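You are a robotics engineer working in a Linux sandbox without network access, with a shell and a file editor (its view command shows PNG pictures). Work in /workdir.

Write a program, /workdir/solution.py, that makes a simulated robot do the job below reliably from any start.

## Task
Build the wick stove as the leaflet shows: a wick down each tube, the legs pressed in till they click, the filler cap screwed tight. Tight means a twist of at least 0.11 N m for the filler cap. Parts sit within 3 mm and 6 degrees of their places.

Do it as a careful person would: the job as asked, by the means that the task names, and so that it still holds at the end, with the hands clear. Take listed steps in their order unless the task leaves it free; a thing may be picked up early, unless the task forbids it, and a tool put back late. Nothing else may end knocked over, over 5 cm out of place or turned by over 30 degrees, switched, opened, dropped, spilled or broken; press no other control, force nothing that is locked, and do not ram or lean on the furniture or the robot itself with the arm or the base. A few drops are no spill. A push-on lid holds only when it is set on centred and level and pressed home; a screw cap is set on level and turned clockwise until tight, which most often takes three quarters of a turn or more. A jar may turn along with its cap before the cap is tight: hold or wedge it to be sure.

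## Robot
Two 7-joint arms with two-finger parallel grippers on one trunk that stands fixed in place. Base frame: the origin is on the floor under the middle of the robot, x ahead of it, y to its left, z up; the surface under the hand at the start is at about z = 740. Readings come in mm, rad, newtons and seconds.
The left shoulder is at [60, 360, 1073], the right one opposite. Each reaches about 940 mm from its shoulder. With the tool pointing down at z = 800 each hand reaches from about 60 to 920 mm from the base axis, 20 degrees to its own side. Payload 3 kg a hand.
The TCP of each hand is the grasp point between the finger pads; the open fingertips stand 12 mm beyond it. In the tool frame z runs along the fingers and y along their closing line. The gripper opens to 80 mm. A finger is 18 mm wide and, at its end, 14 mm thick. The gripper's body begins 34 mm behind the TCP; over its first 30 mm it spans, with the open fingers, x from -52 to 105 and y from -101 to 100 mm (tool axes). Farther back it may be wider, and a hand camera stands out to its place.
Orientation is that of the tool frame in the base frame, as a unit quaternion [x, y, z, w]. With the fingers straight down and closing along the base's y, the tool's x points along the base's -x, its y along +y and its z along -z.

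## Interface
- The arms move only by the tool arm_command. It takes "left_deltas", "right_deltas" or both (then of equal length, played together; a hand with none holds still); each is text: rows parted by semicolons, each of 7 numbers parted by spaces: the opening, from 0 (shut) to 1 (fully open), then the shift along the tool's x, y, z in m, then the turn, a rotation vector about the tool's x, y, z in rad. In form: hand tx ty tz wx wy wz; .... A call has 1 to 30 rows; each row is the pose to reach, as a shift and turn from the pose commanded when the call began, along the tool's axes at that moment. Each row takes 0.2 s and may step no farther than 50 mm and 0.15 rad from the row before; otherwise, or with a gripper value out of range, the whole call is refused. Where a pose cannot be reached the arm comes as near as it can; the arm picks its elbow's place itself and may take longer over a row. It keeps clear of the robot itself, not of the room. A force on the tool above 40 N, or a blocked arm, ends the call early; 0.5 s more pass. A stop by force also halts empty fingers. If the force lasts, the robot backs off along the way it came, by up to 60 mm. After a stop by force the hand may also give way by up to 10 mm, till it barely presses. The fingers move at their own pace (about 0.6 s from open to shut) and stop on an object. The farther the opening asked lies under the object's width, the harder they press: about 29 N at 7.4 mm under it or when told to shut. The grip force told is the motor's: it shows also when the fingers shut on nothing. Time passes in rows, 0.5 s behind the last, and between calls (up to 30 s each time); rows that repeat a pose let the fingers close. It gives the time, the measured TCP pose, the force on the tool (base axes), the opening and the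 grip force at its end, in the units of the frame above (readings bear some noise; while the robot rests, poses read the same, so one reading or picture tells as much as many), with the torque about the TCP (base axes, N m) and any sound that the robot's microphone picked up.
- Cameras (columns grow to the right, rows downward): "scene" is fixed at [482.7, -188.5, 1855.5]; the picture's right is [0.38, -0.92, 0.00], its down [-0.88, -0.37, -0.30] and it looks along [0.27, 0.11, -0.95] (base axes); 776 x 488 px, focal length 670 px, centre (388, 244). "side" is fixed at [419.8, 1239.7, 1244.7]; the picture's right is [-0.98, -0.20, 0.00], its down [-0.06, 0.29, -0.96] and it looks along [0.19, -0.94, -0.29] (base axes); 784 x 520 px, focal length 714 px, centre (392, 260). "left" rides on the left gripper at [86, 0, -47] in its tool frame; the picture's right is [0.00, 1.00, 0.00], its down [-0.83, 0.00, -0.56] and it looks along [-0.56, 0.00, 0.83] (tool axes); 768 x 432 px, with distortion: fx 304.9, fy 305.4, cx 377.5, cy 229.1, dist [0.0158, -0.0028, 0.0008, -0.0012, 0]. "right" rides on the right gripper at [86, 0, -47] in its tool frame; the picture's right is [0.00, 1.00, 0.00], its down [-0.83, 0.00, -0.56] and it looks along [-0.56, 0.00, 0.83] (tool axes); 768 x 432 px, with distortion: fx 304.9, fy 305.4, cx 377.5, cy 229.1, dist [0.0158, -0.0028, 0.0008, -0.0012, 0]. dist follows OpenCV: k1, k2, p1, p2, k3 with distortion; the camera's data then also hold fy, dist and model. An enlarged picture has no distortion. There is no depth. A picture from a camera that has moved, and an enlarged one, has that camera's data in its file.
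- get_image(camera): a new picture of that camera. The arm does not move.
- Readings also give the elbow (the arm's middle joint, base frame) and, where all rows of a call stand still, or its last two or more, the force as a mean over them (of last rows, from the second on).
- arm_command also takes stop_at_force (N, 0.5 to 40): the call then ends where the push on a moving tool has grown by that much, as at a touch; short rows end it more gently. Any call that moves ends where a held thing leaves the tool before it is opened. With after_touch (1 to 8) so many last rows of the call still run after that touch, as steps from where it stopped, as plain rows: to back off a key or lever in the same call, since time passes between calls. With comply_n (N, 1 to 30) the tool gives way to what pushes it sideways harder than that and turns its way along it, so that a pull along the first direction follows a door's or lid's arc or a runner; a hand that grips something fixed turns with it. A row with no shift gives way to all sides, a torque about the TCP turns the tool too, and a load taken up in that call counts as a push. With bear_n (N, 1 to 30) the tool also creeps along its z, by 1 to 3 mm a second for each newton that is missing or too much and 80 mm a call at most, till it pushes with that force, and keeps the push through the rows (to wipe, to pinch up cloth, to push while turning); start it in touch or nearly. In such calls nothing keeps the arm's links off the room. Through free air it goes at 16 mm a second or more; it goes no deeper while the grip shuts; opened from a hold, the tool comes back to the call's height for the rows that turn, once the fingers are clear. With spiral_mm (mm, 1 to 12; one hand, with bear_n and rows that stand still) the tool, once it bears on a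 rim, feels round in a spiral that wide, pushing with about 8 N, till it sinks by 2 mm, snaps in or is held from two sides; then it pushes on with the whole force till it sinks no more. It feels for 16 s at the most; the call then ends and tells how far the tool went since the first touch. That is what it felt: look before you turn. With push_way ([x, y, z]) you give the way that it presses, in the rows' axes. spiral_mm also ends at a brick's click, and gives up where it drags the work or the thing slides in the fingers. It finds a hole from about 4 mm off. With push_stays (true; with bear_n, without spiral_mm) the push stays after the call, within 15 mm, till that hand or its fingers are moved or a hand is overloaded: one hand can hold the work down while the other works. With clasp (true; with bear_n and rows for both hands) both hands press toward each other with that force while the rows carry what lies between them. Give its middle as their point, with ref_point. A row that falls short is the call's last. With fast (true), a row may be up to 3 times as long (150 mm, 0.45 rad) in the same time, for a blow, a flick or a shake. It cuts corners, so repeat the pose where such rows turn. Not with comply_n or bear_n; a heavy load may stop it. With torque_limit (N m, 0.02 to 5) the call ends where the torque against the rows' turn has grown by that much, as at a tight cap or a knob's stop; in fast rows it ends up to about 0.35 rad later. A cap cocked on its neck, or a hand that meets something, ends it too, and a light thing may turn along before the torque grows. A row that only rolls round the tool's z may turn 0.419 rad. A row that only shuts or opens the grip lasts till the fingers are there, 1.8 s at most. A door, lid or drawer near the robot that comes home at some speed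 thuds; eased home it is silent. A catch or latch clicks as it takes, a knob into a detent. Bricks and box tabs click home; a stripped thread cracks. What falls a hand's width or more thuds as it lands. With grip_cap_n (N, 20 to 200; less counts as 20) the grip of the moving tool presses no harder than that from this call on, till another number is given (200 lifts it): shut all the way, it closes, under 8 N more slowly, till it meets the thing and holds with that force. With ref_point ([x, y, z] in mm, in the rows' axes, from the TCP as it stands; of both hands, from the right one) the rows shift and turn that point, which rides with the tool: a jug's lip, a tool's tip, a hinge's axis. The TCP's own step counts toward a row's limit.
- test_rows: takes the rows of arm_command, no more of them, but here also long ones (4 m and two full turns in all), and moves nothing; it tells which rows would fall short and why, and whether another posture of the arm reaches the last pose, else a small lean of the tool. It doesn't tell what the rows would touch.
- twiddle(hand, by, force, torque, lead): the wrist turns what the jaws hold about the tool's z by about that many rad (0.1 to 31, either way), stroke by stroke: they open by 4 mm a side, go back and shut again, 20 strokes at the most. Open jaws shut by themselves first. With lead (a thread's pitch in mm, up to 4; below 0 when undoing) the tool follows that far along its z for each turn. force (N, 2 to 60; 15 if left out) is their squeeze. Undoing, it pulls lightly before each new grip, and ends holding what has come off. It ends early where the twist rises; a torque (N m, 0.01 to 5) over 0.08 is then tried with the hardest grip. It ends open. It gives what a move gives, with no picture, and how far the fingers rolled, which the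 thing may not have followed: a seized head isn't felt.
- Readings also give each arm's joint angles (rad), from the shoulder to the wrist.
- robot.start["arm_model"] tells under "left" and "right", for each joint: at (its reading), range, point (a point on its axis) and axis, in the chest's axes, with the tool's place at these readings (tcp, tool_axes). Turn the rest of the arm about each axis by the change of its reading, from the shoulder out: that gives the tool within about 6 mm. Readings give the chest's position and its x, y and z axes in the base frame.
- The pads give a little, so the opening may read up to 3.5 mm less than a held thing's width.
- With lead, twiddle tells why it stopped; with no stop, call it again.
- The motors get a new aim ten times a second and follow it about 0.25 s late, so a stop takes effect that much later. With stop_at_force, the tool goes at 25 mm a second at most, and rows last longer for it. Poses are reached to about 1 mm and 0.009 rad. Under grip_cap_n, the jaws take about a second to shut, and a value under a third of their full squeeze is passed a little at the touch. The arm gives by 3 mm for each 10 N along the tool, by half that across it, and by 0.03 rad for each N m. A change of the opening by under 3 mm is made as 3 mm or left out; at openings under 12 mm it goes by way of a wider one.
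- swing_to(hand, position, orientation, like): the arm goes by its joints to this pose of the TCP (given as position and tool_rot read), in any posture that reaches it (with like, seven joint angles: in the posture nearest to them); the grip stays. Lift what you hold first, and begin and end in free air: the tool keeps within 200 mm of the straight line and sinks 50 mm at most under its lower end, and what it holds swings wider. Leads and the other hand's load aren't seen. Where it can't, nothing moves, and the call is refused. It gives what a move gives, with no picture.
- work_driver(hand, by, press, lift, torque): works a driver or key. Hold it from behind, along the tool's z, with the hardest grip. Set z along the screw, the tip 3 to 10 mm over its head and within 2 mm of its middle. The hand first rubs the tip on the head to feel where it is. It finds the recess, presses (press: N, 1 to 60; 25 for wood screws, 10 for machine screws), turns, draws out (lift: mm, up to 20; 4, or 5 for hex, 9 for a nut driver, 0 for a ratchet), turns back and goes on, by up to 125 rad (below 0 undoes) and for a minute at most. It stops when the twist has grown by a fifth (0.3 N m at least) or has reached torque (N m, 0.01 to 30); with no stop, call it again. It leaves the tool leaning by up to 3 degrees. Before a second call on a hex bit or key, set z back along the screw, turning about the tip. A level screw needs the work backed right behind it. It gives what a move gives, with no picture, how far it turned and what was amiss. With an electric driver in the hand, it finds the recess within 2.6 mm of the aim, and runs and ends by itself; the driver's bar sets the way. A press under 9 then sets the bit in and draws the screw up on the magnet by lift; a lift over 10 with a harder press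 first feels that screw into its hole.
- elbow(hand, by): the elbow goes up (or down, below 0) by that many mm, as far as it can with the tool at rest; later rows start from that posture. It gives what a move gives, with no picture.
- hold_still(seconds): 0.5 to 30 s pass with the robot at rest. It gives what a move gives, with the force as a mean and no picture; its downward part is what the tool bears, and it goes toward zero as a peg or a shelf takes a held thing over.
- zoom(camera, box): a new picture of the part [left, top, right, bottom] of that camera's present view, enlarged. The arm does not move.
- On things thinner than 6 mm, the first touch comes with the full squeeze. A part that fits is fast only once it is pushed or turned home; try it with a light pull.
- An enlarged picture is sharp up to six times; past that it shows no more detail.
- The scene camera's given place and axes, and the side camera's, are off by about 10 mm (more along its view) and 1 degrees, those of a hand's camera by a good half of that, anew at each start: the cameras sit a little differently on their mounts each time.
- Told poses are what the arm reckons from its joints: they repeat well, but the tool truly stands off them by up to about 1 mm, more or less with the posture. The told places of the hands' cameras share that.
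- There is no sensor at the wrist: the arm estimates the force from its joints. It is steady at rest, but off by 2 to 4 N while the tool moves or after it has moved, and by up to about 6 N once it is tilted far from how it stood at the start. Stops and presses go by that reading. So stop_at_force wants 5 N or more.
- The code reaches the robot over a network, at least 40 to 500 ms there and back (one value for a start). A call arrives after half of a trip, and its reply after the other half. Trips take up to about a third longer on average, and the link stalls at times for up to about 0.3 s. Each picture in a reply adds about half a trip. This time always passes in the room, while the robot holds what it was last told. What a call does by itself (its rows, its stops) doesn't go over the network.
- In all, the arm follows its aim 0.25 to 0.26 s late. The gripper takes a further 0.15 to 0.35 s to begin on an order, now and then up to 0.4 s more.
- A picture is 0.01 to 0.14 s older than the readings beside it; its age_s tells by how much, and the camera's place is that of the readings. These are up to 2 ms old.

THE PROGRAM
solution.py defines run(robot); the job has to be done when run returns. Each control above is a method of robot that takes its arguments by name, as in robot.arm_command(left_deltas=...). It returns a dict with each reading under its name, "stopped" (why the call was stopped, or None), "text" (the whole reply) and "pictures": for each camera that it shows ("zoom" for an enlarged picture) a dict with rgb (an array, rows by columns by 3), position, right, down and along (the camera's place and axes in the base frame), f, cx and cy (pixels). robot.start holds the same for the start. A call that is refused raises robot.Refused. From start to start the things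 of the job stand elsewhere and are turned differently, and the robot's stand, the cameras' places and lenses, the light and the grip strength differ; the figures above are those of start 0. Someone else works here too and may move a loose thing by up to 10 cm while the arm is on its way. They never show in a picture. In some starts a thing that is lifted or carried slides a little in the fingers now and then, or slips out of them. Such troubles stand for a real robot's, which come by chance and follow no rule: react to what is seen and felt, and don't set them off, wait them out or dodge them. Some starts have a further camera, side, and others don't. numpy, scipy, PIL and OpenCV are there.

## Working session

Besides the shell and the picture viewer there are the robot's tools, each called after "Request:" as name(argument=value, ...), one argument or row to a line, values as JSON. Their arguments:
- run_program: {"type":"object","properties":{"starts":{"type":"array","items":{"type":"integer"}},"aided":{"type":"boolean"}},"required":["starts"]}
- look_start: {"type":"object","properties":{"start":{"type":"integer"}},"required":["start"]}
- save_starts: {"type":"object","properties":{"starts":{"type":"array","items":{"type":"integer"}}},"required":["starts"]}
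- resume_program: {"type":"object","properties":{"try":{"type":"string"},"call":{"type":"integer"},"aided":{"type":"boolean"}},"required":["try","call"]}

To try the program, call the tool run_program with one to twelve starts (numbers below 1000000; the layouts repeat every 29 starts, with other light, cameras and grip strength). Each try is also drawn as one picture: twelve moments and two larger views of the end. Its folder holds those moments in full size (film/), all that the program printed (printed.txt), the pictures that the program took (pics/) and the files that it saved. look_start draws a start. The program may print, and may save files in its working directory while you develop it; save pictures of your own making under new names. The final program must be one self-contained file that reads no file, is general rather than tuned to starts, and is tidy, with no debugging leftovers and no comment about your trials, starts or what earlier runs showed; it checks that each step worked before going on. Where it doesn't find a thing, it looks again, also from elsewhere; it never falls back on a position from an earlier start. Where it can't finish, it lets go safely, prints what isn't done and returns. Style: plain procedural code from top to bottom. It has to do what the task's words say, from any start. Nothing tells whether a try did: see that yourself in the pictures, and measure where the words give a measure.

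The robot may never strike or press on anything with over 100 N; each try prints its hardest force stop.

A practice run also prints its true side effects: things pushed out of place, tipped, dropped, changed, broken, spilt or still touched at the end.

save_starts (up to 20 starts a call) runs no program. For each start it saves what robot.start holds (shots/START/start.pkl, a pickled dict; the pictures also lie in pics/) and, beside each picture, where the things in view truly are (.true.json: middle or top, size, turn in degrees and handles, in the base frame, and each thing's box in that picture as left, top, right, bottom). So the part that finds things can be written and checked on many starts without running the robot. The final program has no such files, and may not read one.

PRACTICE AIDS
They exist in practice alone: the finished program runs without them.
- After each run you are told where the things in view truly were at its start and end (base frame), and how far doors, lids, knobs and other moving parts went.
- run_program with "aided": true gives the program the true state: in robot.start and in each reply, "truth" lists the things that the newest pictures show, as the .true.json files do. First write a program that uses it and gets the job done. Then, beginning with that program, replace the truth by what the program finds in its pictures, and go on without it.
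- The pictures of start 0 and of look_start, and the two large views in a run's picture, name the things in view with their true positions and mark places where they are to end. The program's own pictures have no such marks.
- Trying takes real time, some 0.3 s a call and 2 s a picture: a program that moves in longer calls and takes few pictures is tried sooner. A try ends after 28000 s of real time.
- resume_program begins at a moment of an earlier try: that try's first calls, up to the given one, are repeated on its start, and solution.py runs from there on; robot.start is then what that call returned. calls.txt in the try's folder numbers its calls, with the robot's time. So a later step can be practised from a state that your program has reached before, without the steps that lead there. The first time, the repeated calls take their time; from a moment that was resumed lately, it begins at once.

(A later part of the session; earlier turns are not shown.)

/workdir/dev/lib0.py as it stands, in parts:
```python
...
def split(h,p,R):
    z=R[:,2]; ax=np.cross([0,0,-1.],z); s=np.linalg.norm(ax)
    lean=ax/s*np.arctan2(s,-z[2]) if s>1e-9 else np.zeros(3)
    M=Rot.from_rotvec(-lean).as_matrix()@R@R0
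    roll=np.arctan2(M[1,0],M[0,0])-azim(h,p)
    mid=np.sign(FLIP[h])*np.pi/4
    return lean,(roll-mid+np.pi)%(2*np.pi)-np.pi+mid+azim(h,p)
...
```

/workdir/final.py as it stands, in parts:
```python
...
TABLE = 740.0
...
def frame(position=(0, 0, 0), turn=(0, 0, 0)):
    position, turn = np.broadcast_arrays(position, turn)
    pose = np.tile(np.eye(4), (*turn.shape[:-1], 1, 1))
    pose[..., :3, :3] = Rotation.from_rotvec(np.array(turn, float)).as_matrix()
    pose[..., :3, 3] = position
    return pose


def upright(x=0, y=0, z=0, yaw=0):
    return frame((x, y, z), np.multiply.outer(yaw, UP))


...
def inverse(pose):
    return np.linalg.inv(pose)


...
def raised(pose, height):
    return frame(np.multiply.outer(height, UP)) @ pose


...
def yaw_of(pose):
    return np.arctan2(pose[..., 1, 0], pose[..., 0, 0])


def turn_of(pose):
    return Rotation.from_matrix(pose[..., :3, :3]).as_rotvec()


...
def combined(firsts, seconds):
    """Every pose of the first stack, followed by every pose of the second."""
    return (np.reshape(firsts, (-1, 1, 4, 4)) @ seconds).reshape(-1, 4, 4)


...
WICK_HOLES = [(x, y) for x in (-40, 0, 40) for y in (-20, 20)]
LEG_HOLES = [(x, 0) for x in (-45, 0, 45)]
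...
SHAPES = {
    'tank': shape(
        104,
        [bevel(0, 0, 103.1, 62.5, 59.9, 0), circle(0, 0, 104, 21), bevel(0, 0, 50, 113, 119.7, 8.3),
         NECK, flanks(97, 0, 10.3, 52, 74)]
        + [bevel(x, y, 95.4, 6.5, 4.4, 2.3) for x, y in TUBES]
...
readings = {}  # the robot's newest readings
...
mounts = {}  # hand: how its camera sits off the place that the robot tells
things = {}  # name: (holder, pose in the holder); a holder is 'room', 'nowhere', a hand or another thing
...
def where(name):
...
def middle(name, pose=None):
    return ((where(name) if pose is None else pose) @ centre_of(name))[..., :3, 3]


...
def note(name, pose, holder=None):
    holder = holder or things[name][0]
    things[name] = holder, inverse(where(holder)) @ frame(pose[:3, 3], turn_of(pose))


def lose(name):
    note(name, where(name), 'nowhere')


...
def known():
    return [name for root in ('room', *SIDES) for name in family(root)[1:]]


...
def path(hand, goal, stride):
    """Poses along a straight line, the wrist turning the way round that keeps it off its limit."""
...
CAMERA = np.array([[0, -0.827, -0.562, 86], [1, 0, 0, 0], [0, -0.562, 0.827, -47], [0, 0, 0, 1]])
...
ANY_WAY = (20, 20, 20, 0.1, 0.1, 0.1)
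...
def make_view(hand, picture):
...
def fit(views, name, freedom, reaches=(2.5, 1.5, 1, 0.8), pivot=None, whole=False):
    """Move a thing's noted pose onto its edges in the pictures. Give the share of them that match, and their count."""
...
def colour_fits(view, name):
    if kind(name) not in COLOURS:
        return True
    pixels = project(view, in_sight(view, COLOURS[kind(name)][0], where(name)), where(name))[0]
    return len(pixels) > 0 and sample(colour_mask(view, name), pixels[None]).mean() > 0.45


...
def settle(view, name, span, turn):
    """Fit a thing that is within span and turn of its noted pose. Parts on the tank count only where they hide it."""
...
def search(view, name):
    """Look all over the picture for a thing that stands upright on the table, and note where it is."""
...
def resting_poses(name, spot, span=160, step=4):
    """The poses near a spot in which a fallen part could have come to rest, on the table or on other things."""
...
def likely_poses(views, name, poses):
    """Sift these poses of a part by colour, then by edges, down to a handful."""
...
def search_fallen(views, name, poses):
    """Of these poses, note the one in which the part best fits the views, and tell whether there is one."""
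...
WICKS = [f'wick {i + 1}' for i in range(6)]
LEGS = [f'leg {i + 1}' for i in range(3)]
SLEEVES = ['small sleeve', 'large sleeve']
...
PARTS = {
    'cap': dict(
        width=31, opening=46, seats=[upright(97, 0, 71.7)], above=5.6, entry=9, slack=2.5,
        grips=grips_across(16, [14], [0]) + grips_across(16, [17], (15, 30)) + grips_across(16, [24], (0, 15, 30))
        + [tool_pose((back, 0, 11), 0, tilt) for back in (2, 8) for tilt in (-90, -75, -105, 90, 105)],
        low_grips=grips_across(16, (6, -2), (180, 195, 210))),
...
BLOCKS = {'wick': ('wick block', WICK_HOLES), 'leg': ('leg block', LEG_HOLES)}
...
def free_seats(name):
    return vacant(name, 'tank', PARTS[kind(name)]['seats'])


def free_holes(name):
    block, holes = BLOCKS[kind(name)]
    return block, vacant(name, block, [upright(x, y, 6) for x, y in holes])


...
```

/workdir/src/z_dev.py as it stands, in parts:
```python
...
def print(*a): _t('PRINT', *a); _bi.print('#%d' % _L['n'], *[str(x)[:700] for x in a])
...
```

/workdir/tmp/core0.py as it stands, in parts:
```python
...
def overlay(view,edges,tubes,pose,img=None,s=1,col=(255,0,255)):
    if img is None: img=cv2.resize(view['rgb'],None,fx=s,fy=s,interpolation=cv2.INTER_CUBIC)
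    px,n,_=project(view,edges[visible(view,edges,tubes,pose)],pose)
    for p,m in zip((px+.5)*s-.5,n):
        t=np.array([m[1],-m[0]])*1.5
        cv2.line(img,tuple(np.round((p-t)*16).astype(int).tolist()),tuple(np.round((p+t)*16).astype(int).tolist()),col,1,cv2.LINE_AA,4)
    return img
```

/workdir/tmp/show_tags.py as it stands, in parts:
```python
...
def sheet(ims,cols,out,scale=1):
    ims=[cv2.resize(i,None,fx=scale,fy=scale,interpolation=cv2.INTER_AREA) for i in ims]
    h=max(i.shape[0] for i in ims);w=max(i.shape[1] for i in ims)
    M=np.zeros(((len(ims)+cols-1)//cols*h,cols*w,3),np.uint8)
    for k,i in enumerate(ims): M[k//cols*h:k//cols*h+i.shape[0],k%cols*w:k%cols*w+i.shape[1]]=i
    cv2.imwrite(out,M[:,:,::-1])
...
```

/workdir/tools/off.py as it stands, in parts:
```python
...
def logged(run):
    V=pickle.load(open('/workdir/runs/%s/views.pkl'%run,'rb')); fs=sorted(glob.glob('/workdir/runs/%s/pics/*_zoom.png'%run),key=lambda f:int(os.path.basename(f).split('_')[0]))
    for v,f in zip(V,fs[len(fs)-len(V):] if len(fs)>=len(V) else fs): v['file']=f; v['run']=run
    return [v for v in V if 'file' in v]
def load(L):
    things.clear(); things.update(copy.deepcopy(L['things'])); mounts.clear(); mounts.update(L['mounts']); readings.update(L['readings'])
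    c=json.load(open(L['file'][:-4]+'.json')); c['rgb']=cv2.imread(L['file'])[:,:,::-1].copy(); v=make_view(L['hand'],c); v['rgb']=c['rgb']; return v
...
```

Request:
run_program(
  starts=[15,16,17,18,19,20,21,22,23,24],
)

```text
start 15: the program ran to its end; ended at 726 s after 406 calls; force stops 0; side effects: none; picture: runs/033_start15/film.png
truly, at the start (base frame, mm): stove tank middle [816.0, -38.0, 792.0], turned 4.0 degrees; cotton wick middle [662.0, 312.0, 777.0], turned -81.0 degrees; cotton wick middle [701.0, 318.0, 777.0], turned -81.0 degrees; cotton wick middle [668.0, 272.0, 777.0], turned -81.0 degrees; cotton wick middle [707.0, 278.0, 777.0], turned -81.0 degrees; cotton wick middle [674.0, 233.0, 777.0], turned -81.0 degrees; cotton wick middle [714.0, 239.0, 777.0], turned -81.0 degrees; small burner sleeve middle [595.0, 84.0, 776.0], turned 10.0 degrees; large burner sleeve middle [925.0, 236.0, 775.0], turned -82.0 degrees; pan ring middle [823.0, -369.0, 755.0], turned -18.0 degrees; filler cap middle [635.0, -120.0, 751.0], turned 100.0 degrees; stove leg middle [643.0, -206.0, 811.0], turned -89.0 degrees; stove leg middle [644.0, -251.0, 811.0], turned -89.0 degrees; stove leg middle [645.0, -296.0, 811.0], turned -89.0 degrees; leg block middle [644.0, -251.0, 755.0], turned -89.0 degrees; wick block middle [688.0, 275.0, 753.0], turned -81.0 degrees
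truly, at the end (base frame, mm): stove tank middle [749.0, -8.0, 792.0], turned 0.0 degrees; cotton wick middle [728.0, 27.0, 821.0], turned -78.0 degrees; cotton wick middle [707.0, -8.0, 821.0], turned -78.0 degrees; cotton wick middle [769.0, 28.0, 821.0], turned -74.0 degrees; cotton wick middle [729.0, -44.0, 821.0], turned -168.0 degrees; cotton wick middle [769.0, -44.0, 821.0], turned -81.0 degrees; cotton wick middle [789.0, -7.0, 821.0], turned -76.0 degrees; small burner sleeve middle [749.0, -8.0, 871.0], turned 13.0 degrees; large burner sleeve middle [748.0, -7.0, 870.0], turned -80.0 degrees; pan ring middle [748.0, -6.0, 924.0], turned 0.0 degrees; filler cap middle [749.0, -105.0, 823.0], turned 166.0 degrees; stove leg middle [667.0, -56.0, 856.0], turned -9.0 degrees; stove leg middle [831.0, -55.0, 856.0], turned -61.0 degrees; stove leg middle [748.0, 87.0, 856.0], turned -99.0 degrees; leg block middle [645.0, -251.0, 755.0], turned -89.0 degrees; wick block middle [688.0, 275.0, 753.0], turned -81.0 degrees
the cap slipped out of the right hand
The stove is built.

start 16: the program ran to its end; ended at 721 s after 372 calls; force stops 0; side effects: none; picture: runs/033_start16/film.png
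truly, at the start (base frame, mm): stove tank middle [746.0, 42.0, 792.0], turned -92.0 degrees; cotton wick middle [637.0, 320.0, 777.0], turned -81.0 degrees; cotton wick middle [677.0, 326.0, 777.0], turned -81.0 degrees; cotton wick middle [643.0, 280.0, 777.0], turned -81.0 degrees; cotton wick middle [683.0, 286.0, 777.0], turned -81.0 degrees; cotton wick middle [650.0, 241.0, 777.0], turned -81.0 degrees; cotton wick middle [689.0, 247.0, 777.0], turned -81.0 degrees; small burner sleeve middle [598.0, 466.0, 776.0], turned 173.0 degrees; large burner sleeve middle [906.0, 258.0, 775.0], turned -67.0 degrees; pan ring middle [828.0, -232.0, 755.0], turned -83.0 degrees; filler cap middle [585.0, 56.0, 751.0], turned 143.0 degrees; stove leg middle [604.0, -130.0, 811.0], turned -94.0 degrees; stove leg middle [601.0, -175.0, 811.0], turned -94.0 degrees; stove leg middle [598.0, -220.0, 811.0], turned -94.0 degrees; wick block middle [663.0, 283.0, 753.0], turned -81.0 degrees; leg block middle [601.0, -175.0, 755.0], turned -94.0 degrees
truly, at the end (base frame, mm): stove tank middle [733.0, 3.0, 792.0], turned -119.0 degrees; cotton wick middle [753.0, 39.0, 821.0], turned -82.0 degrees; cotton wick middle [693.0, 2.0, 821.0], turned -76.0 degrees; cotton wick middle [712.0, 38.0, 821.0], turned -76.0 degrees; cotton wick middle [714.0, -33.0, 821.0], turned -74.0 degrees; cotton wick middle [774.0, 5.0, 821.0], turned -84.0 degrees; cotton wick middle [754.0, -32.0, 821.0], turned -84.0 degrees; small burner sleeve middle [734.0, 3.0, 871.0], turned 174.0 degrees; large burner sleeve middle [732.0, 4.0, 870.0], turned -22.0 degrees; pan ring middle [736.0, 3.0, 924.0], turned -119.0 degrees; filler cap middle [648.0, 50.0, 822.0], turned 138.0 degrees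; stove leg middle [732.0, 98.0, 856.0], turned -58.0 degrees; stove leg middle [816.0, -43.0, 856.0], turned 150.0 degrees; stove leg middle [652.0, -46.0, 856.0], turned 20.0 degrees; wick block middle [663.0, 284.0, 753.0], turned -81.0 degrees; leg block middle [601.0, -175.0, 755.0], turned -94.0 degrees
The stove is built.

start 17: the program ran to its end; ended at 599 s after 386 calls; force stops 0; side effects: none; picture: runs/033_start17/film.png
truly, at the start (base frame, mm): stove tank middle [823.0, -1.0, 792.0], turned -97.0 degrees; cotton wick middle [717.0, 353.0, 777.0], turned -107.0 degrees; cotton wick middle [755.0, 342.0, 777.0], turned -107.0 degrees; cotton wick middle [705.0, 315.0, 777.0], turned -107.0 degrees; cotton wick middle [744.0, 303.0, 777.0], turned -107.0 degrees; cotton wick middle [694.0, 277.0, 777.0], turned -107.0 degrees; cotton wick middle [732.0, 265.0, 777.0], turned -107.0 degrees; small burner sleeve middle [610.0, 319.0, 776.0], turned 111.0 degrees; large burner sleeve middle [937.0, 238.0, 775.0], turned -87.0 degrees; pan ring middle [812.0, -333.0, 755.0], turned -17.0 degrees; filler cap middle [607.0, -31.0, 751.0], turned -73.0 degrees; stove leg middle [618.0, -122.0, 811.0], turned -98.0 degrees; stove leg middle [611.0, -167.0, 811.0], turned -98.0 degrees; stove leg middle [605.0, -211.0, 811.0], turned -98.0 degrees; leg block middle [611.0, -167.0, 755.0], turned -98.0 degrees; wick block middle [724.0, 309.0, 753.0], turned -107.0 degrees
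truly, at the end (base frame, mm): stove tank middle [717.0, 29.0, 792.0], turned -119.0 degrees; cotton wick middle [738.0, -7.0, 821.0], turned -109.0 degrees; cotton wick middle [697.0, -7.0, 821.0], turned -108.0 degrees; cotton wick middle [677.0, 28.0, 821.0], turned -108.0 degrees; cotton wick middle [697.0, 64.0, 821.0], turned -111.0 degrees; cotton wick middle [759.0, 29.0, 821.0], turned -107.0 degrees; cotton wick middle [738.0, 65.0, 821.0], turned -111.0 degrees; small burner sleeve middle [717.0, 29.0, 871.0], turned 76.0 degrees; large burner sleeve middle [718.0, 28.0, 870.0], turned -89.0 degrees; pan ring middle [718.0, 30.0, 924.0], turned 0.0 degrees; filler cap middle [633.0, 76.0, 823.0], turned -68.0 degrees; stove leg middle [717.0, 124.0, 856.0], turned -70.0 degrees; stove leg middle [800.0, -18.0, 856.0], turned -139.0 degrees; stove leg middle [636.0, -20.0, 856.0], turned -99.0 degrees; wick block middle [724.0, 309.0, 753.0], turned -107.0 degrees; leg block middle [611.0, -167.0, 755.0], turned -98.0 degrees
The stove is built.

start 18: the program ran to its end; ended at 618 s after 390 calls; force stops 0; side effects: none; picture: runs/033_start18/film.png
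truly, at the start (base frame, mm): stove tank middle [803.0, 11.0, 792.0], turned -89.0 degrees; cotton wick middle [674.0, 304.0, 777.0], turned -101.0 degrees; cotton wick middle [713.0, 296.0, 777.0], turned -101.0 degrees; cotton wick middle [666.0, 265.0, 777.0], turned -101.0 degrees; cotton wick middle [705.0, 257.0, 777.0], turned -101.0 degrees; cotton wick middle [658.0, 225.0, 777.0], turned -101.0 degrees; cotton wick middle [697.0, 217.0, 777.0], turned -101.0 degrees; small burner sleeve middle [621.0, 83.0, 776.0], turned -25.0 degrees; large burner sleeve middle [959.0, 311.0, 775.0], turned 74.0 degrees; pan ring middle [842.0, -324.0, 755.0], turned -169.0 degrees; filler cap middle [622.0, -45.0, 751.0], turned -39.0 degrees; stove leg middle [605.0, -172.0, 811.0], turned -100.0 degrees; stove leg middle [598.0, -217.0, 811.0], turned -100.0 degrees; stove leg middle [590.0, -261.0, 811.0], turned -100.0 degrees; leg block middle [598.0, -217.0, 755.0], turned -100.0 degrees; wick block middle [686.0, 261.0, 753.0], turned -101.0 degrees
truly, at the end (base frame, mm): stove tank middle [732.0, -51.0, 792.0], turned -118.0 degrees; cotton wick middle [754.0, -85.0, 821.0], turned -99.0 degrees; cotton wick middle [773.0, -49.0, 821.0], turned -100.0 degrees; cotton wick middle [691.0, -52.0, 821.0], turned -96.0 degrees; cotton wick middle [713.0, -86.0, 821.0], turned -98.0 degrees; cotton wick middle [752.0, -14.0, 821.0], turned -96.0 degrees; cotton wick middle [711.0, -15.0, 821.0], turned -101.0 degrees; small burner sleeve middle [732.0, -51.0, 871.0], turned -29.0 degrees; large burner sleeve middle [733.0, -50.0, 870.0], turned 20.0 degrees; pan ring middle [734.0, -51.0, 924.0], turned -118.0 degrees; filler cap middle [646.0, -5.0, 822.0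], turned 95.0 degrees; stove leg middle [816.0, -95.0, 856.0], turned -98.0 degrees; stove leg middle [729.0, 44.0, 856.0], turned -97.0 degrees; stove leg middle [651.0, -101.0, 856.0], turned 2.0 degrees; leg block middle [598.0, -217.0, 755.0], turned -100.0 degrees; wick block middle [686.0, 261.0, 753.0], turned -101.0 degrees
The stove is built.

start 19: the program ran to its end; ended at 3937 s after 1894 calls; force stops 0; side effects: none; picture: runs/033_start19/film.png
truly, at the start (base frame, mm): stove tank middle [757.0, -3.0, 792.0], turned -78.0 degrees; cotton wick middle [671.0, 346.0, 777.0], turned -88.0 degrees; cotton wick middle [711.0, 347.0, 777.0], turned -88.0 degrees; cotton wick middle [672.0, 306.0, 777.0], turned -88.0 degrees; cotton wick middle [712.0, 307.0, 777.0], turned -88.0 degrees; cotton wick middle [673.0, 266.0, 777.0], turned -88.0 degrees; cotton wick middle [713.0, 267.0, 777.0], turned -88.0 degrees; small burner sleeve middle [722.0, 441.0, 776.0], turned 22.0 degrees; large burner sleeve middle [877.0, 274.0, 775.0], turned -31.0 degrees; pan ring middle [805.0, -323.0, 755.0], turned 147.0 degrees; filler cap middle [571.0, -141.0, 751.0], turned -174.0 degrees; stove leg middle [599.0, -227.0, 811.0], turned -99.0 degrees; stove leg middle [592.0, -271.0, 811.0], turned -99.0 degrees; stove leg middle [585.0, -316.0, 811.0], turned -99.0 degrees; leg block middle [592.0, -271.0, 755.0], turned -99.0 degrees; wick block middle [692.0, 306.0, 753.0], turned -88.0 degrees
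truly, at the end (base frame, mm): stove tank middle [673.0, -261.0, 826.0], turned -124.0 degrees; cotton wick middle [699.0, -299.0, 847.0], turned -172.0 degrees; cotton wick middle [660.0, -295.0, 860.0], turned -123.0 degrees; cotton wick middle [721.0, -265.0, 841.0], turned -122.0 degrees; cotton wick middle [643.0, -258.0, 866.0], turned -126.0 degrees; cotton wick middle [666.0, -225.0, 860.0], turned -118.0 degrees; cotton wick middle [705.0, -228.0, 848.0], turned -125.0 degrees; small burner sleeve middle [698.0, -263.0, 901.0], turned -50.0 degrees; large burner sleeve middle [698.0, -264.0, 900.0], turned -68.0 degrees; pan ring middle [867.0, -331.0, 755.0], turned 146.0 degrees; filler cap middle [606.0, -207.0, 881.0], turned 54.0 degrees; stove leg middle [544.0, -216.0, 811.0], turned -88.0 degrees; stove leg middle [610.0, -304.0, 911.0], turned -117.0 degrees; stove leg middle [534.0, -304.0, 812.0], turned -107.0 degrees; leg block middle [576.0, -266.0, 769.0], turned -97.0 degrees; wick block middle [692.0, 307.0, 753.0], turned -89.0 degrees
the leg 1 slipped out of the right hand
the leg 1 is nowhere to be seen
the leg 1 is nowhere to be seen
the leg 1 is nowhere to be seen
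the fingers did not get hold of the leg 2
the leg 2 is nowhere to be seen
the leg 2 is nowhere to be seen
the leg 2 is nowhere to be seen
the leg 2 is nowhere to be seen
the leg 2 is nowhere to be seen
the leg 2 is not seen in the fingers
the leg 2 slipped out of the right hand
the tank is not where it was
the tank is nowhere to be seen
the tank is nowhere to be seen
the tank is nowhere to be seen
the tank is nowhere to be seen
the tank is nowhere to be seen
the tank is nowhere to be seen
the tank is nowhere to be seen
the tank is nowhere to be seen
the tank is nowhere to be seen
the tank is nowhere to be seen
the tank is nowhere to be seen
Not done: small sleeve, large sleeve, leg 2, leg 3, ring

start 20: the program ran to its end; ended at 564 s after 371 calls; force stops 0; side effects: none; picture: runs/033_start20/film.png
truly, at the start (base frame, mm): stove tank middle [821.0, 116.0, 792.0], turned -90.0 degrees; cotton wick middle [677.0, 431.0, 777.0], turned -118.0 degrees; cotton wick middle [712.0, 412.0, 777.0], turned -118.0 degrees; cotton wick middle [658.0, 395.0, 777.0], turned -118.0 degrees; cotton wick middle [693.0, 377.0, 777.0], turned -118.0 degrees; cotton wick middle [639.0, 360.0, 777.0], turned -118.0 degrees; cotton wick middle [674.0, 341.0, 777.0], turned -118.0 degrees; small burner sleeve middle [749.0, 522.0, 776.0], turned -14.0 degrees; large burner sleeve middle [839.0, 351.0, 775.0], turned 114.0 degrees; pan ring middle [815.0, -235.0, 755.0], turned 120.0 degrees; filler cap middle [587.0, 262.0, 751.0], turned -174.0 degrees; stove leg middle [609.0, -60.0, 811.0], turned -95.0 degrees; stove leg middle [605.0, -104.0, 811.0], turned -95.0 degrees; stove leg middle [602.0, -149.0, 811.0], turned -95.0 degrees; leg block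 middle [605.0, -104.0, 755.0], turned -95.0 degrees; wick block middle [676.0, 386.0, 753.0], turned -118.0 degrees
truly, at the end (base frame, mm): stove tank middle [692.0, 97.0, 792.0], turned -109.0 degrees; cotton wick middle [733.0, 104.0, 821.0], turned -119.0 degrees; cotton wick middle [679.0, 58.0, 821.0], turned -118.0 degrees; cotton wick middle [652.0, 89.0, 821.0], turned -116.0 degrees; cotton wick middle [719.0, 66.0, 821.0], turned -121.0 degrees; cotton wick middle [665.0, 128.0, 821.0], turned -111.0 degrees; cotton wick middle [706.0, 136.0, 821.0], turned -121.0 degrees; small burner sleeve middle [692.0, 96.0, 871.0], turned -16.0 degrees; large burner sleeve middle [692.0, 97.0, 870.0], turned 104.0 degrees; pan ring middle [691.0, 96.0, 924.0], turned 131.0 degrees; filler cap middle [601.0, 128.0, 823.0], turned 150.0 degrees; stove leg middle [674.0, 190.0, 856.0], turned -100.0 degrees; stove leg middle [782.0, 66.0, 856.0], turned -160.0 degrees; stove leg middle [621.0, 34.0, 856.0], turned -99.0 degrees; wick block middle [676.0, 386.0, 753.0], turned -118.0 degrees; leg block middle [605.0, -104.0, 755.0], turned -95.0 degrees
The stove is built.

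start 21: the program ran to its end; ended at 616 s after 356 calls; force stops 0; side effects: none; picture: runs/033_start21/film.png
truly, at the start (base frame, mm): stove tank middle [754.0, 29.0, 792.0], turned 92.0 degrees; cotton wick middle [676.0, 280.0, 777.0], turned -95.0 degrees; cotton wick middle [715.0, 276.0, 777.0], turned -95.0 degrees; cotton wick middle [672.0, 240.0, 777.0], turned -95.0 degrees; cotton wick middle [712.0, 237.0, 777.0], turned -95.0 degrees; cotton wick middle [668.0, 200.0, 777.0], turned -95.0 degrees; cotton wick middle [708.0, 197.0, 777.0], turned -95.0 degrees; small burner sleeve middle [928.0, 392.0, 776.0], turned 109.0 degrees; large burner sleeve middle [658.0, 407.0, 775.0], turned -45.0 degrees; pan ring middle [834.0, -254.0, 755.0], turned -25.0 degrees; filler cap middle [600.0, -125.0, 751.0], turned -175.0 degrees; stove leg middle [646.0, -204.0, 811.0], turned -96.0 degrees; stove leg middle [641.0, -248.0, 811.0], turned -96.0 degrees; stove leg middle [636.0, -293.0, 811.0], turned -96.0 degrees; leg block middle [641.0, -248.0, 755.0], turned -96.0 degrees; wick block middle [692.0, 238.0, 753.0], turned -95.0 degrees
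truly, at the end (base frame, mm): stove tank middle [726.0, 8.0, 792.0], turned 9.0 degrees; cotton wick middle [767.0, 14.0, 821.0], turned -110.0 degrees; cotton wick middle [700.0, 39.0, 821.0], turned -90.0 degrees; cotton wick middle [752.0, -24.0, 821.0], turned -168.0 degrees; cotton wick middle [686.0, 1.0, 821.0], turned -166.0 degrees; cotton wick middle [712.0, -31.0, 821.0], turned -168.0 degrees; cotton wick middle [740.0, 47.0, 821.0], turned -92.0 degrees; small burner sleeve middle [726.0, 7.0, 871.0], turned 109.0 degrees; large burner sleeve middle [726.0, 9.0, 870.0], turned -46.0 degrees; pan ring middle [726.0, 10.0, 924.0], turned 9.0 degrees; filler cap middle [742.0, -88.0, 823.0], turned -171.0 degrees; stove leg middle [710.0, 101.0, 856.0], turned -101.0 degrees; stove leg middle [815.0, -26.0, 856.0], turned 158.0 degrees; stove leg middle [653.0, -53.0, 856.0], turned 18.0 degrees; leg block middle [641.0, -248.0, 755.0], turned -96.0 degrees; wick block middle [691.0, 238.0, 753.0], turned -96.0 degrees
The stove is built.

start 22: the program ran to its end; ended at 615 s after 391 calls; force stops 0; side effects: none; picture: runs/033_start22/film.png
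truly, at the start (base frame, mm): stove tank middle [788.0, -20.0, 792.0], turned -86.0 degrees; cotton wick middle [575.0, 226.0, 777.0], turned -95.0 degrees; cotton wick middle [615.0, 223.0, 777.0], turned -95.0 degrees; cotton wick middle [572.0, 186.0, 777.0], turned -95.0 degrees; cotton wick middle [611.0, 183.0, 777.0], turned -95.0 degrees; cotton wick middle [568.0, 147.0, 777.0], turned -95.0 degrees; cotton wick middle [608.0, 143.0, 777.0], turned -95.0 degrees; small burner sleeve middle [730.0, 419.0, 776.0], turned 148.0 degrees; large burner sleeve middle [936.0, 356.0, 775.0], turned -111.0 degrees; pan ring middle [804.0, -311.0, 755.0], turned -78.0 degrees; filler cap middle [610.0, -35.0, 751.0], turned -139.0 degrees; stove leg middle [588.0, -131.0, 811.0], turned -89.0 degrees; stove leg middle [589.0, -176.0, 811.0], turned -89.0 degrees; stove leg middle [590.0, -221.0, 811.0], turned -89.0 degrees; wick block middle [592.0, 185.0, 753.0], turned -95.0 degrees; leg block middle [589.0, -176.0, 755.0], turned -89.0 degrees
truly, at the end (base frame, mm): stove tank middle [737.0, -27.0, 792.0], turned -120.0 degrees; cotton wick middle [758.0, -62.0, 821.0], turned -116.0 degrees; cotton wick middle [779.0, -26.0, 821.0], turned -105.0 degrees; cotton wick middle [758.0, 9.0, 821.0], turned -165.0 degrees; cotton wick middle [717.0, -62.0, 821.0], turned 105.0 degrees; cotton wick middle [717.0, 8.0, 821.0], turned -127.0 degrees; cotton wick middle [697.0, -27.0, 821.0], turned -164.0 degrees; small burner sleeve middle [738.0, -26.0, 871.0], turned 145.0 degrees; large burner sleeve middle [737.0, -25.0, 870.0], turned -117.0 degrees; pan ring middle [740.0, -27.0, 924.0], turned -120.0 degrees; filler cap middle [653.0, 22.0, 823.0],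 turned 22.0 degrees; stove leg middle [655.0, -74.0, 856.0], turned -9.0 degrees; stove leg middle [820.0, -74.0, 856.0], turned -61.0 degrees; stove leg middle [737.0, 68.0, 856.0], turned -111.0 degrees; leg block middle [589.0, -176.0, 755.0], turned -89.0 degrees; wick block middle [592.0, 185.0, 753.0], turned -95.0 degrees
The stove is built.

start 23: the program ran to its end; ended at 620 s after 390 calls; force stops 0; side effects: none; picture: runs/033_start23/film.png
truly, at the start (base frame, mm): stove tank middle [807.0, 0.0, 792.0], turned -92.0 degrees; cotton wick middle [641.0, 289.0, 777.0], turned -92.0 degrees; cotton wick middle [681.0, 287.0, 777.0], turned -92.0 degrees; cotton wick middle [639.0, 249.0, 777.0], turned -92.0 degrees; cotton wick middle [679.0, 247.0, 777.0], turned -92.0 degrees; cotton wick middle [637.0, 209.0, 777.0], turned -92.0 degrees; cotton wick middle [677.0, 207.0, 777.0], turned -92.0 degrees; small burner sleeve middle [796.0, 382.0, 776.0], turned 118.0 degrees; large burner sleeve middle [866.0, 237.0, 775.0], turned -77.0 degrees; pan ring middle [786.0, -316.0, 755.0], turned -84.0 degrees; filler cap middle [579.0, 15.0, 751.0], turned 141.0 degrees; stove leg middle [604.0, -128.0, 811.0], turned -99.0 degrees; stove leg middle [597.0, -172.0, 811.0], turned -99.0 degrees; stove leg middle [590.0, -216.0, 811.0], turned -99.0 degrees; leg block middle [597.0, -172.0, 755.0], turned -99.0 degrees; wick block middle [659.0, 248.0, 753.0], turned -92.0 degrees
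truly, at the end (base frame, mm): stove tank middle [751.0, -22.0, 792.0], turned -111.0 degrees; cotton wick middle [777.0, -54.0, 821.0], turned -91.0 degrees; cotton wick middle [792.0, -16.0, 821.0], turned -93.0 degrees; cotton wick middle [736.0, -60.0, 821.0], turned -166.0 degrees; cotton wick middle [766.0, 16.0, 821.0], turned -86.0 degrees; cotton wick middle [711.0, -28.0, 821.0], turned -89.0 degrees; cotton wick middle [726.0, 10.0, 821.0], turned -89.0 degrees; small burner sleeve middle [751.0, -22.0, 871.0], turned 116.0 degrees; large burner sleeve middle [752.0, -21.0, 870.0], turned -77.0 degrees; pan ring middle [754.0, -23.0, 924.0], turned -111.0 degrees; filler cap middle [661.0, 14.0, 823.0], turned 152.0 degrees; stove leg middle [737.0, 72.0, 856.0], turned -102.0 degrees; stove leg middle [840.0, -56.0, 856.0], turned 159.0 degrees; stove leg middle [677.0, -81.0, 856.0], turned -101.0 degrees; wick block middle [659.0, 246.0, 753.0], turned -93.0 degrees; leg block middle [597.0, -172.0, 755.0], turned -99.0 degrees
The stove is built.

start 24: the program ran to its end; ended at 566 s after 360 calls; force stops 0; side effects: none; picture: runs/033_start24/film.png
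truly, at the start (base frame, mm): stove tank middle [811.0, -86.0, 792.0], turned -96.0 degrees; cotton wick middle [674.0, 224.0, 777.0], turned -64.0 degrees; cotton wick middle [710.0, 241.0, 777.0], turned -64.0 degrees; cotton wick middle [691.0, 188.0, 777.0], turned -64.0 degrees; cotton wick middle [727.0, 205.0, 777.0], turned -64.0 degrees; cotton wick middle [708.0, 152.0, 777.0], turned -64.0 degrees; cotton wick middle [744.0, 169.0, 777.0], turned -64.0 degrees; small burner sleeve middle [861.0, 170.0, 776.0], turned 88.0 degrees; large burner sleeve middle [698.0, 382.0, 775.0], turned 73.0 degrees; pan ring middle [784.0, -359.0, 755.0], turned 89.0 degrees; filler cap middle [581.0, -109.0, 751.0], turned 102.0 degrees; stove leg middle [592.0, -185.0, 811.0], turned -91.0 degrees; stove leg middle [591.0, -230.0, 811.0], turned -91.0 degrees; stove leg middle [590.0, -275.0, 811.0], turned -91.0 degrees; leg block middle [591.0, -230.0, 755.0], turned -91.0 degrees; wick block middle [709.0, 197.0, 753.0], turned -64.0 degrees
truly, at the end (base frame, mm): stove tank middle [744.0, -25.0, 792.0], turned -125.0 degrees; cotton wick middle [726.0, 12.0, 821.0], turned -63.0 degrees; cotton wick middle [767.0, 8.0, 821.0], turned -69.0 degrees; cotton wick middle [721.0, -59.0, 821.0], turned -66.0 degrees; cotton wick middle [785.0, -28.0, 821.0], turned -67.0 degrees; cotton wick middle [703.0, -22.0, 821.0], turned -63.0 degrees; cotton wick middle [761.0, -62.0, 821.0], turned -63.0 degrees; small burner sleeve middle [744.0, -26.0, 871.0], turned 88.0 degrees; large burner sleeve middle [744.0, -24.0, 870.0], turned 29.0 degrees; pan ring middle [742.0, -25.0, 924.0], turned 115.0 degrees; filler cap middle [664.0, 30.0, 822.0], turned 102.0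 degrees; stove leg middle [752.0, 69.0, 856.0], turned -65.0 degrees; stove leg middle [822.0, -79.0, 856.0], turned -26.0 degrees; stove leg middle [658.0, -66.0, 856.0], turned 14.0 degrees; leg block middle [591.0, -230.0, 755.0], turned -91.0 degrees; wick block middle [709.0, 197.0, 753.0], turned -64.0 degrees
The stove is built.
```

View /workdir/runs/033_start19/film.png

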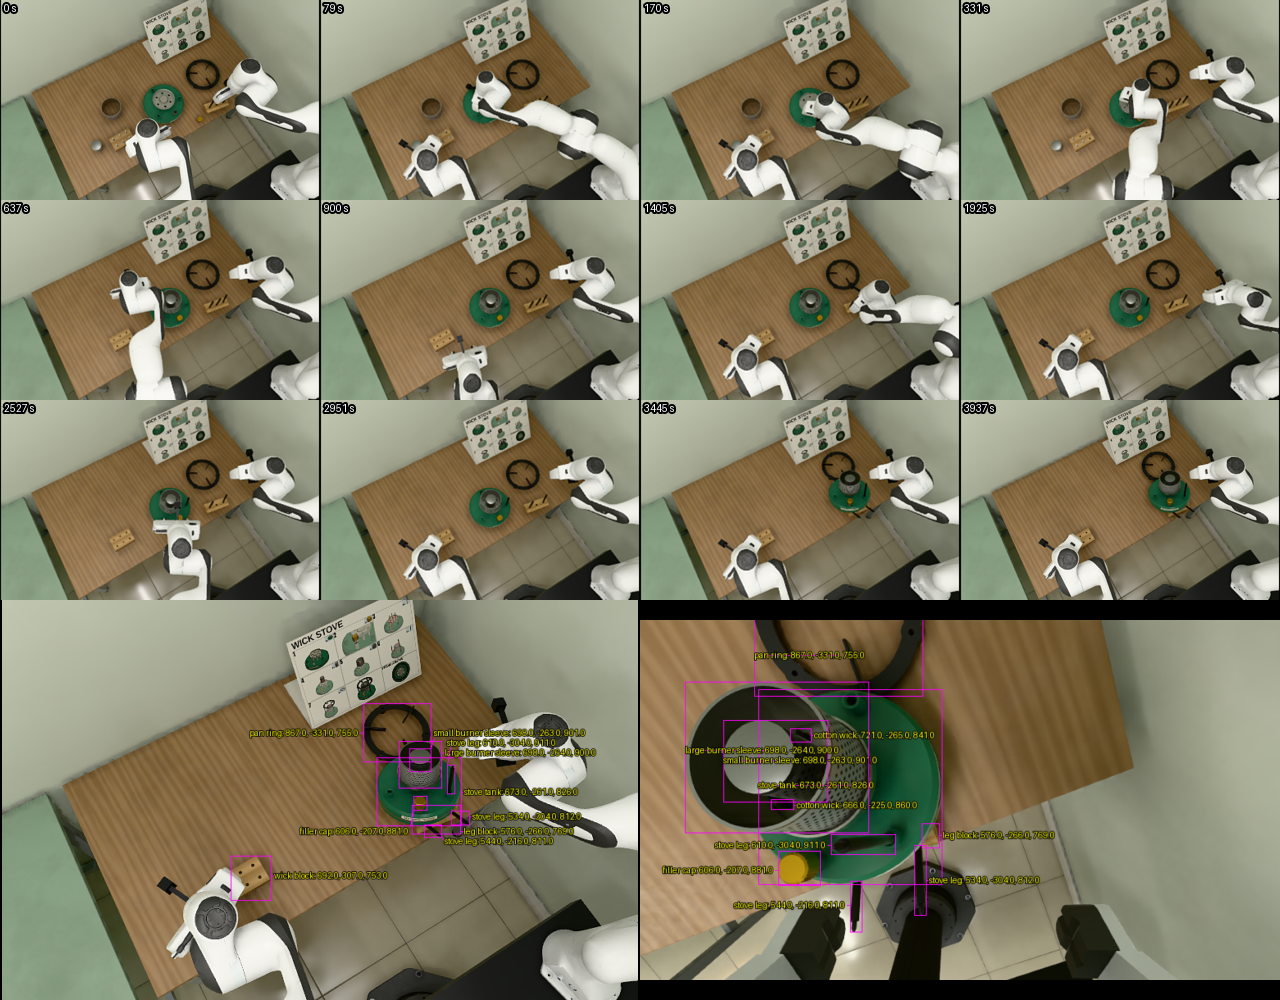

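```bash
cd /workdir && grep zoom runs/033_start19/calls.txt | awk '{printf "%d:%s(%d) ", NR, $1, $2}' | cut -c700-3500; echo; ls runs/033_start19/pics/*_zoom.png | wc -l; cat tools/mont.py
```

```text
438) 63:272(440) 64:274(443) 65:279(451) 66:282(454) 67:283(455) 68:289(462) 69:292(469) 70:294(470) 71:302(485) 72:304(486) 73:306(490) 74:308(491) 75:310(493) 76:312(495) 77:314(510) 78:316(512) 79:318(515) 80:320(516) 81:322(536) 82:326(542) 83:328(544) 84:330(546) 85:332(560) 86:334(563) 87:336(565) 88:338(567) 89:340(584) 90:342(586) 91:344(587) 92:346(588) 93:349(606) 94:351(608) 95:353(611) 96:355(613) 97:357(633) 98:359(635) 99:361(637) 100:363(639) 101:365(656) 102:367(659) 103:369(660) 104:371(663) 105:373(675) 106:375(677) 107:377(680) 108:379(681) 109:381(695) 110:383(696) 111:385(697) 112:387(699) 113:389(711) 114:391(712) 115:393(714) 116:395(715) 117:398(733) 118:400(734) 119:402(738) 120:404(740) 121:406(742) 122:408(745) 123:410(759) 124:412(762) 125:414(764) 126:416(766) 127:418(785) 128:422(790) 129:424(791) 130:426(793) 131:428(806) 132:430(808) 133:432(810) 134:434(813) 135:436(829) 136:438(830) 137:440(832) 138:442(833) 139:445(851) 140:447(853) 141:449(855) 142:451(857) 143:453(877) 144:455(879) 145:457(881) 146:459(883) 147:461(899) 148:463(902) 149:465(905) 150:467(906) 151:469(919) 152:471(921) 153:473(922) 154:475(924) 155:477(937) 156:480(939) 157:482(941) 158:484(942) 159:486(955) 160:488(956) 161:490(957) 162:492(958) 163:495(974) 164:497(975) 165:499(980) 166:501(982) 167:503(985) 168:505(987) 169:507(1003) 170:509(1005) 171:511(1007) 172:513(1009) 173:515(1029) 174:519(1034) 175:521(1036) 176:523(1037) 177:525(1051) 178:527(1054) 179:529(1055) 180:531(1057) 181:533(1073) 182:535(1075) 183:537(1076) 184:539(1079) 185:541(1089) 186:543(1091) 187:545(1093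) 188:547(1094) 189:550(1112) 190:552(1114) 191:554(1115) 192:556(1117) 193:558(1136) 194:560(1138) 195:562(1140) 196:564(1141) 197:566(1158) 198:568(1160) 199:570(1162) 200:572(1164) 201:574(1176) 202:576(1178) 203:578(1179) 204:580(1181) 205:582(1194) 206:585(1196) 207:587(1198) 208:589(1199) 209:591(1211) 210:593(1212) 211:595(1214) 212:597(1215) 213:599(1228) 214:602(1233) 215:605(1237) 216:608(1242) 217:611(1247) 218:613(1250) 219:616(1255) 220:618(1259) 221:619(1259) 222:622(1266) 223:625(1272) 224:628(1277) 225:631(1282) 226:634(1285) 227:636(1289) 228:639(1295) 229:641(1298) 230:642(1299) 231:645(1304) 232:648(1309) 233:651(1313) 234:654(1317) 235:657(1321) 236:659(1324) 237:662(1329) 238:664(1332) 239:666(1337) 240:670(1343) 241:672(1345) 242:674(1347) 243:676(1360) 244:678(1362) 245:680(1364) 246:682(1366) 247:684(1383) 248:686(1385) 249:688(1387) 250:690(1389) 251:692(1399) 252:694(1400) 253:699(1409) 254:702(1414) 255:703(1415) 256:709(1422) 257:711(1427) 258:713(1428) 259:714(1429) 260:719(1439) 261:722(1445) 262:725(1452) 263:728(1458) 264:731(1464) 265:733(1470) 266:736(1478) 267:738(1480) 268:745(1494) 269:747(1495) 270:749(1498) 271:751(1500) 272:753(1502)

748
import sys
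from PIL import Image
def mont(files,out,cols=2,scale=1.0):
    ims=[Image.open(f).convert('RGB') for f in files]
    ims=[i.resize((int(i.width*scale),int(i.height*scale)),Image.LANCZOS) for i in ims]
    w=max(i.width for i in ims);h=max(i.height for i in ims)
    rows=(len(ims)+cols-1)//cols
    M=Image.new('RGB',(w*cols,h*rows))
    for k,i in enumerate(ims): M.paste(i,((k%cols)*w,(k//cols)*h))
    M.save(out)
if __name__=='__main__':
    mont(sys.argv[4:],sys.argv[1],int(sys.argv[2]),float(sys.argv[3]))
```

```bash
cd /workdir && F=$(ls runs/033_start19/pics/*_zoom.png | sort -t/ -k4 -n | sed -n '69,78p'); python tools/mont.py tmp/a.png 3 0.55 $F; sed -n '290,304p' runs/033_start19/calls.txt | tr '\n' ';'
```

```text
290 466.6 s arm_command;291 469.2 s arm_command;292 469.3 s zoom;293 470.8 s arm_command;294 470.8 s zoom;295 474.9 s arm_command;296 476.2 s arm_command;297 477.6 s arm_command;298 478.6 s arm_command;299 480.0 s arm_command;300 481.1 s arm_command;301 485.3 s arm_command;302 485.4 s zoom;303 486.3 s arm_command;304 486.4 s zoom;
```

View /workdir/tmp/a.png

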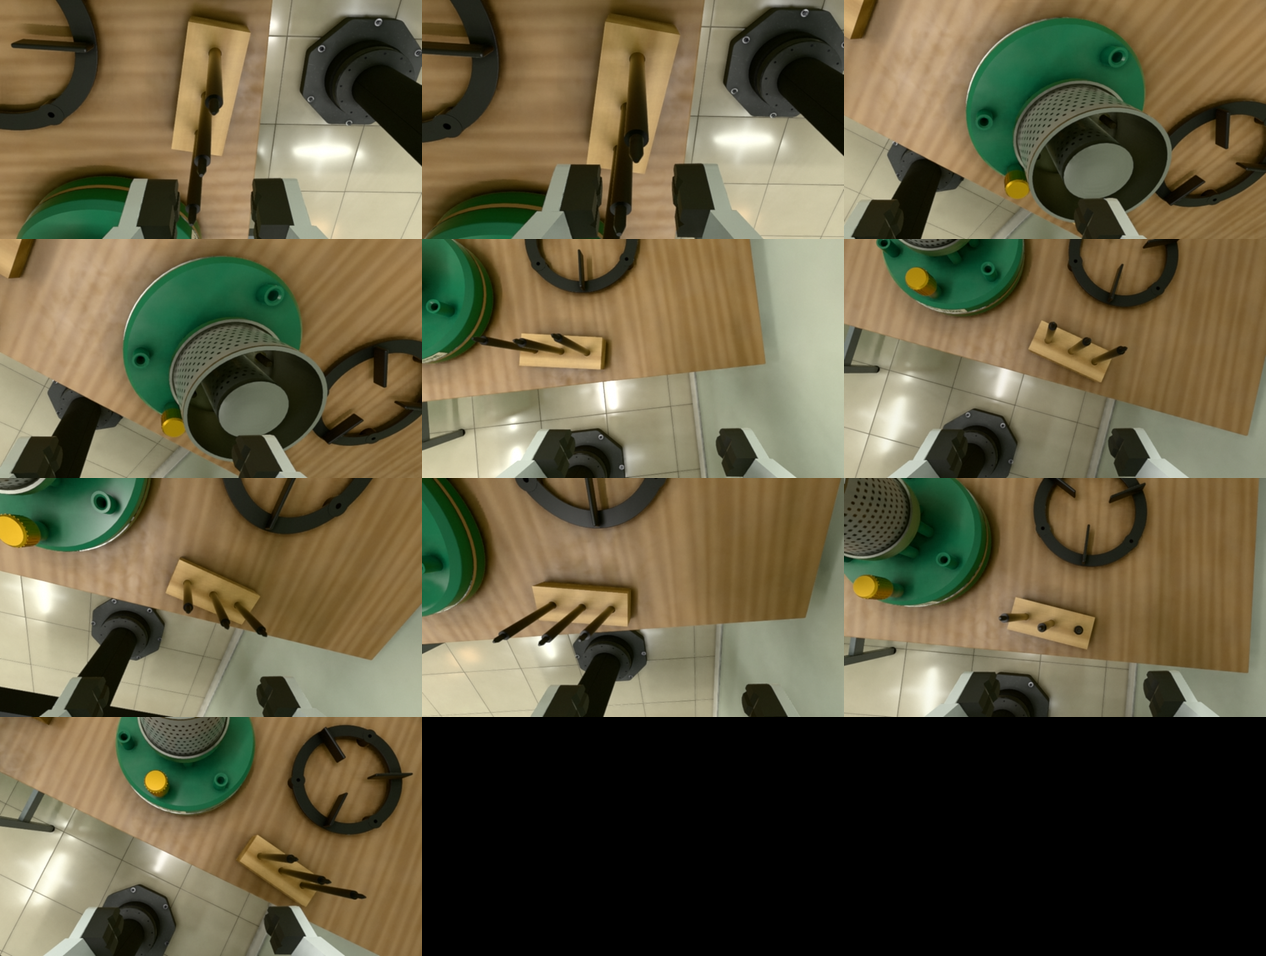

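```bash
cd /workdir && cat $(ls runs/033_start19/pics/*_zoom.json | head -1); echo; cat > tools/raw.py <<'EOF'
"""offline access to the pictures of a run without harness:  exec(open('tools/raw.py').read())"""
exec(open('/workdir/tools/off.py').read())
readings.update(logged('032_start94')[0]['readings'])
def files(run): return sorted(glob.glob('/workdir/runs/%s/pics/*_zoom.png'%run),key=lambda f:int(os.path.basename(f).split('_')[0]))
def raw(f,hand,width=80):
    c=json.load(open(f[:-4]+'.json')); c['rgb']=cv2.imread(f)[:,:,::-1].copy()
    tool=frame(c['position'],turn_of(np.c_[c['right'],c['down'],c['along']]))@inverse(CAMERA)
    readings.update({hand+'_position':tool[:3,3],hand+'_tool_rot':Rotation.from_matrix(tool[:3,:3]).as_quat(),hand+'_width':width})
    v=make_view(hand,c); v['rgb']=c['rgb']; return v
def fresh():
    things.clear(); mounts.clear()
    things.update({name: ('nowhere', upright(700, 0, TABLE)) for name in SHAPES if name not in BLOCKS})
    things.update({name: ('wick block', upright(x, y, 6)) for name, (x, y) in zip(WICKS, WICK_HOLES)})
    things.update({name: ('leg block', upright(x, y, 6)) for name, (x, y) in zip(LEGS, LEG_HOLES)})
def calib(fs,hand):
    S,plate=[],upright(z=100)
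    for f in fs:
        v=raw(f,hand); settle(v,'tank',30,0.1); S.append((v['camera'], inverse(v['camera']) @ where('tank') @ plate))
    r=least_squares(mismatch,[0,0,0,0,0,0,*where('tank')[:2,3],yaw_of(where('tank'))],x_scale='jac',args=(S,plate))
    mounts[hand]=frame(r.x[:3],r.x[3:6]); note('tank', upright(*r.x[6:8], TABLE, r.x[8])); return abs(r.fun).max()
EOF
python - <<'EOF'
exec(open('tools/raw.py').read())
F=files('033_start19')
for f in F[:12]: print(np.round(json.load(open(f[:-4]+'.json'))['position']))
EOF
```

```text
{"position": [660.2, 221.2, 1178.3], "right": [-0.2295, -0.9733, 0.0023], "down": [-0.9728, 0.2293, -0.0348], "along": [0.0333, -0.0101, -0.9994], "f": 309.8, "cx": 375.9, "cy": 230.9, "age_s": 0.112}
[ 660.  221. 1178.]
[ 766.  -15. 1024.]
[792.  67. 993.]
[686.  34. 994.]
[ 771.    3. 1025.]
[795. -79. 996.]
[684. -43. 995.]
[ 661.  221. 1177.]
[ 662. -221. 1180.]
[829.  42. 961.]
[802.  -7. 962.]
[510. -81. 963.]
```

```bash
cd /workdir && cat > tmp/s19.py <<'EOF'
exec(open('tools/raw.py').read())
F=files('033_start19'); fresh()
print(search(raw(F[0],'left'),'tank'), calib(F[1:4],'left'), calib(F[4:7],'right'))
for f,h in ((F[7],'left'),(F[8],'right')):
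    v=raw(f,h)
    for n in ('wick block','leg block','ring'):
        if n not in known(): print(n,search(v,n),middle(n))
for n,s in zip(WICKS,PARTS['wick']['seats']): things[n]='tank',s
for n in ('cap',*SLEEVES): things[n]='tank',PARTS[n]['seats'][0]
print(search(raw(F[70],'left'),'tank'),middle('tank'))
print(settle(raw(F[69],'right',26),'leg block',0,0.1),middle('leg block'),[middle(l) for l in LEGS])
lose('leg 1')
pickle.dump((things,mounts),open('tmp/s19.pkl','wb'))
EOF
python tmp/s19.py; cat > tmp/s19b.py <<'EOF'
exec(open('tools/raw.py').read())
F=files('033_start19'); t,m=pickle.load(open('tmp/s19.pkl','rb')); things.update(t); mounts.update(m)
name='leg 1'; spot=np.r_[middle(name)[:2],TABLE]
views=[raw(f,'right') for f in F[72:76]]
homes = [('tank', free_seats(name)),free_holes(name)]
holes = combined(np.vstack([where(holder) @ places for holder, places in homes]), raised(np.eye(4), range(0, 45, 4)))
poses=np.vstack([resting_poses(name, spot), holes])
for p in likely_poses(views,name,poses): print(middle(name,p),p[:3,2])
print(search_fallen(views,name,poses),middle(name))
note(name,t[name][1],'room')
sheet([overlay(v,LEGS+['leg block']) for v in views],2,scale=0.9)
for n in LEGS:
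    print([fit([v],n,(0,0,0,0,0,0)) for v in views], fit(views,n,ANY_WAY,(4,3,2)),fit(views,n,ANY_WAY),middle(n),where(n)[:3,2],[colour_fits(v,n) for v in views])
EOF
python tmp/s19b.py
```

```text
True 0.9891880881697084 0.4769028320266955
wick block True [690.26 307.49 753.  ]
leg block False [700.   0. 755.]
ring True [ 808.18 -320.04  755.5 ]
leg block True [ 591.27 -271.87  755.  ]
False [756.86  -4.44 792.  ]
(np.float64(0.8253968253968254), 252) [ 592.17 -270.88  755.  ] [array([ 585.25, -315.35,  811.5 ]), array([ 592.17, -270.88,  811.5 ]), array([ 599.09, -226.42,  811.5 ])]
[ 733.14 -161.29  775.4 ] [ 0.55  0.58 -0.6 ]
[ 719.06 -160.78  775.88] [ 0.53  0.58 -0.62]
[ 725.49 -160.32  774.66] [ 0.66  0.53 -0.54]
[ 590.68 -359.37  804.57] [ 0.2   0.2  -0.96]
[ 709.94 -158.99  788.86] [-0.02 -0.7   0.71]
[ 715.62 -155.06  784.95] [ 0.1  -0.69  0.72]
[ 739.3  -161.14  783.1 ] [ 0.52  0.59 -0.62]
[ 706.21 -157.26  787.57] [-0.25 -0.66  0.71]
[ 694.4  -157.48  789.23] [-0.19 -0.67  0.72]
[ 735.43 -154.14  783.98] [ 0.58  0.56 -0.59]
False [ 585.25 -315.35  811.5 ]
[(np.float64(0.2625), 80), (np.float64(0.175), 80), (np.float64(0.1518987341772152), 79), (np.float64(0.2), 80)] (np.float64(0.2225705329153605), 319) (np.float64(0.3028391167192429), 317) [ 586.58 -315.22  814.45] [-0.06  0.02  1.  ] [False, False, False, False]
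[(np.float64(0.4153846153846154), 65), (np.float64(0.5), 80), (np.float64(0.475), 80), (np.float64(0.2125), 80)] (np.float64(0.6491803278688525), 305) (np.float64(0.6568627450980392), 306) [ 591.17 -271.43  811.32] [ 0. -0.  1.] [False, False, False, False]
[(np.float64(0.5409836065573771), 61), (np.float64(0.6125), 80), (np.float64(0.5625), 80), (np.float64(0.4), 80)] (np.float64(0.7142857142857143), 301) (np.float64(0.7342192691029901), 301) [ 598.23 -226.79  811.19] [ 0. -0.  1.] [False, False, False, False]
```

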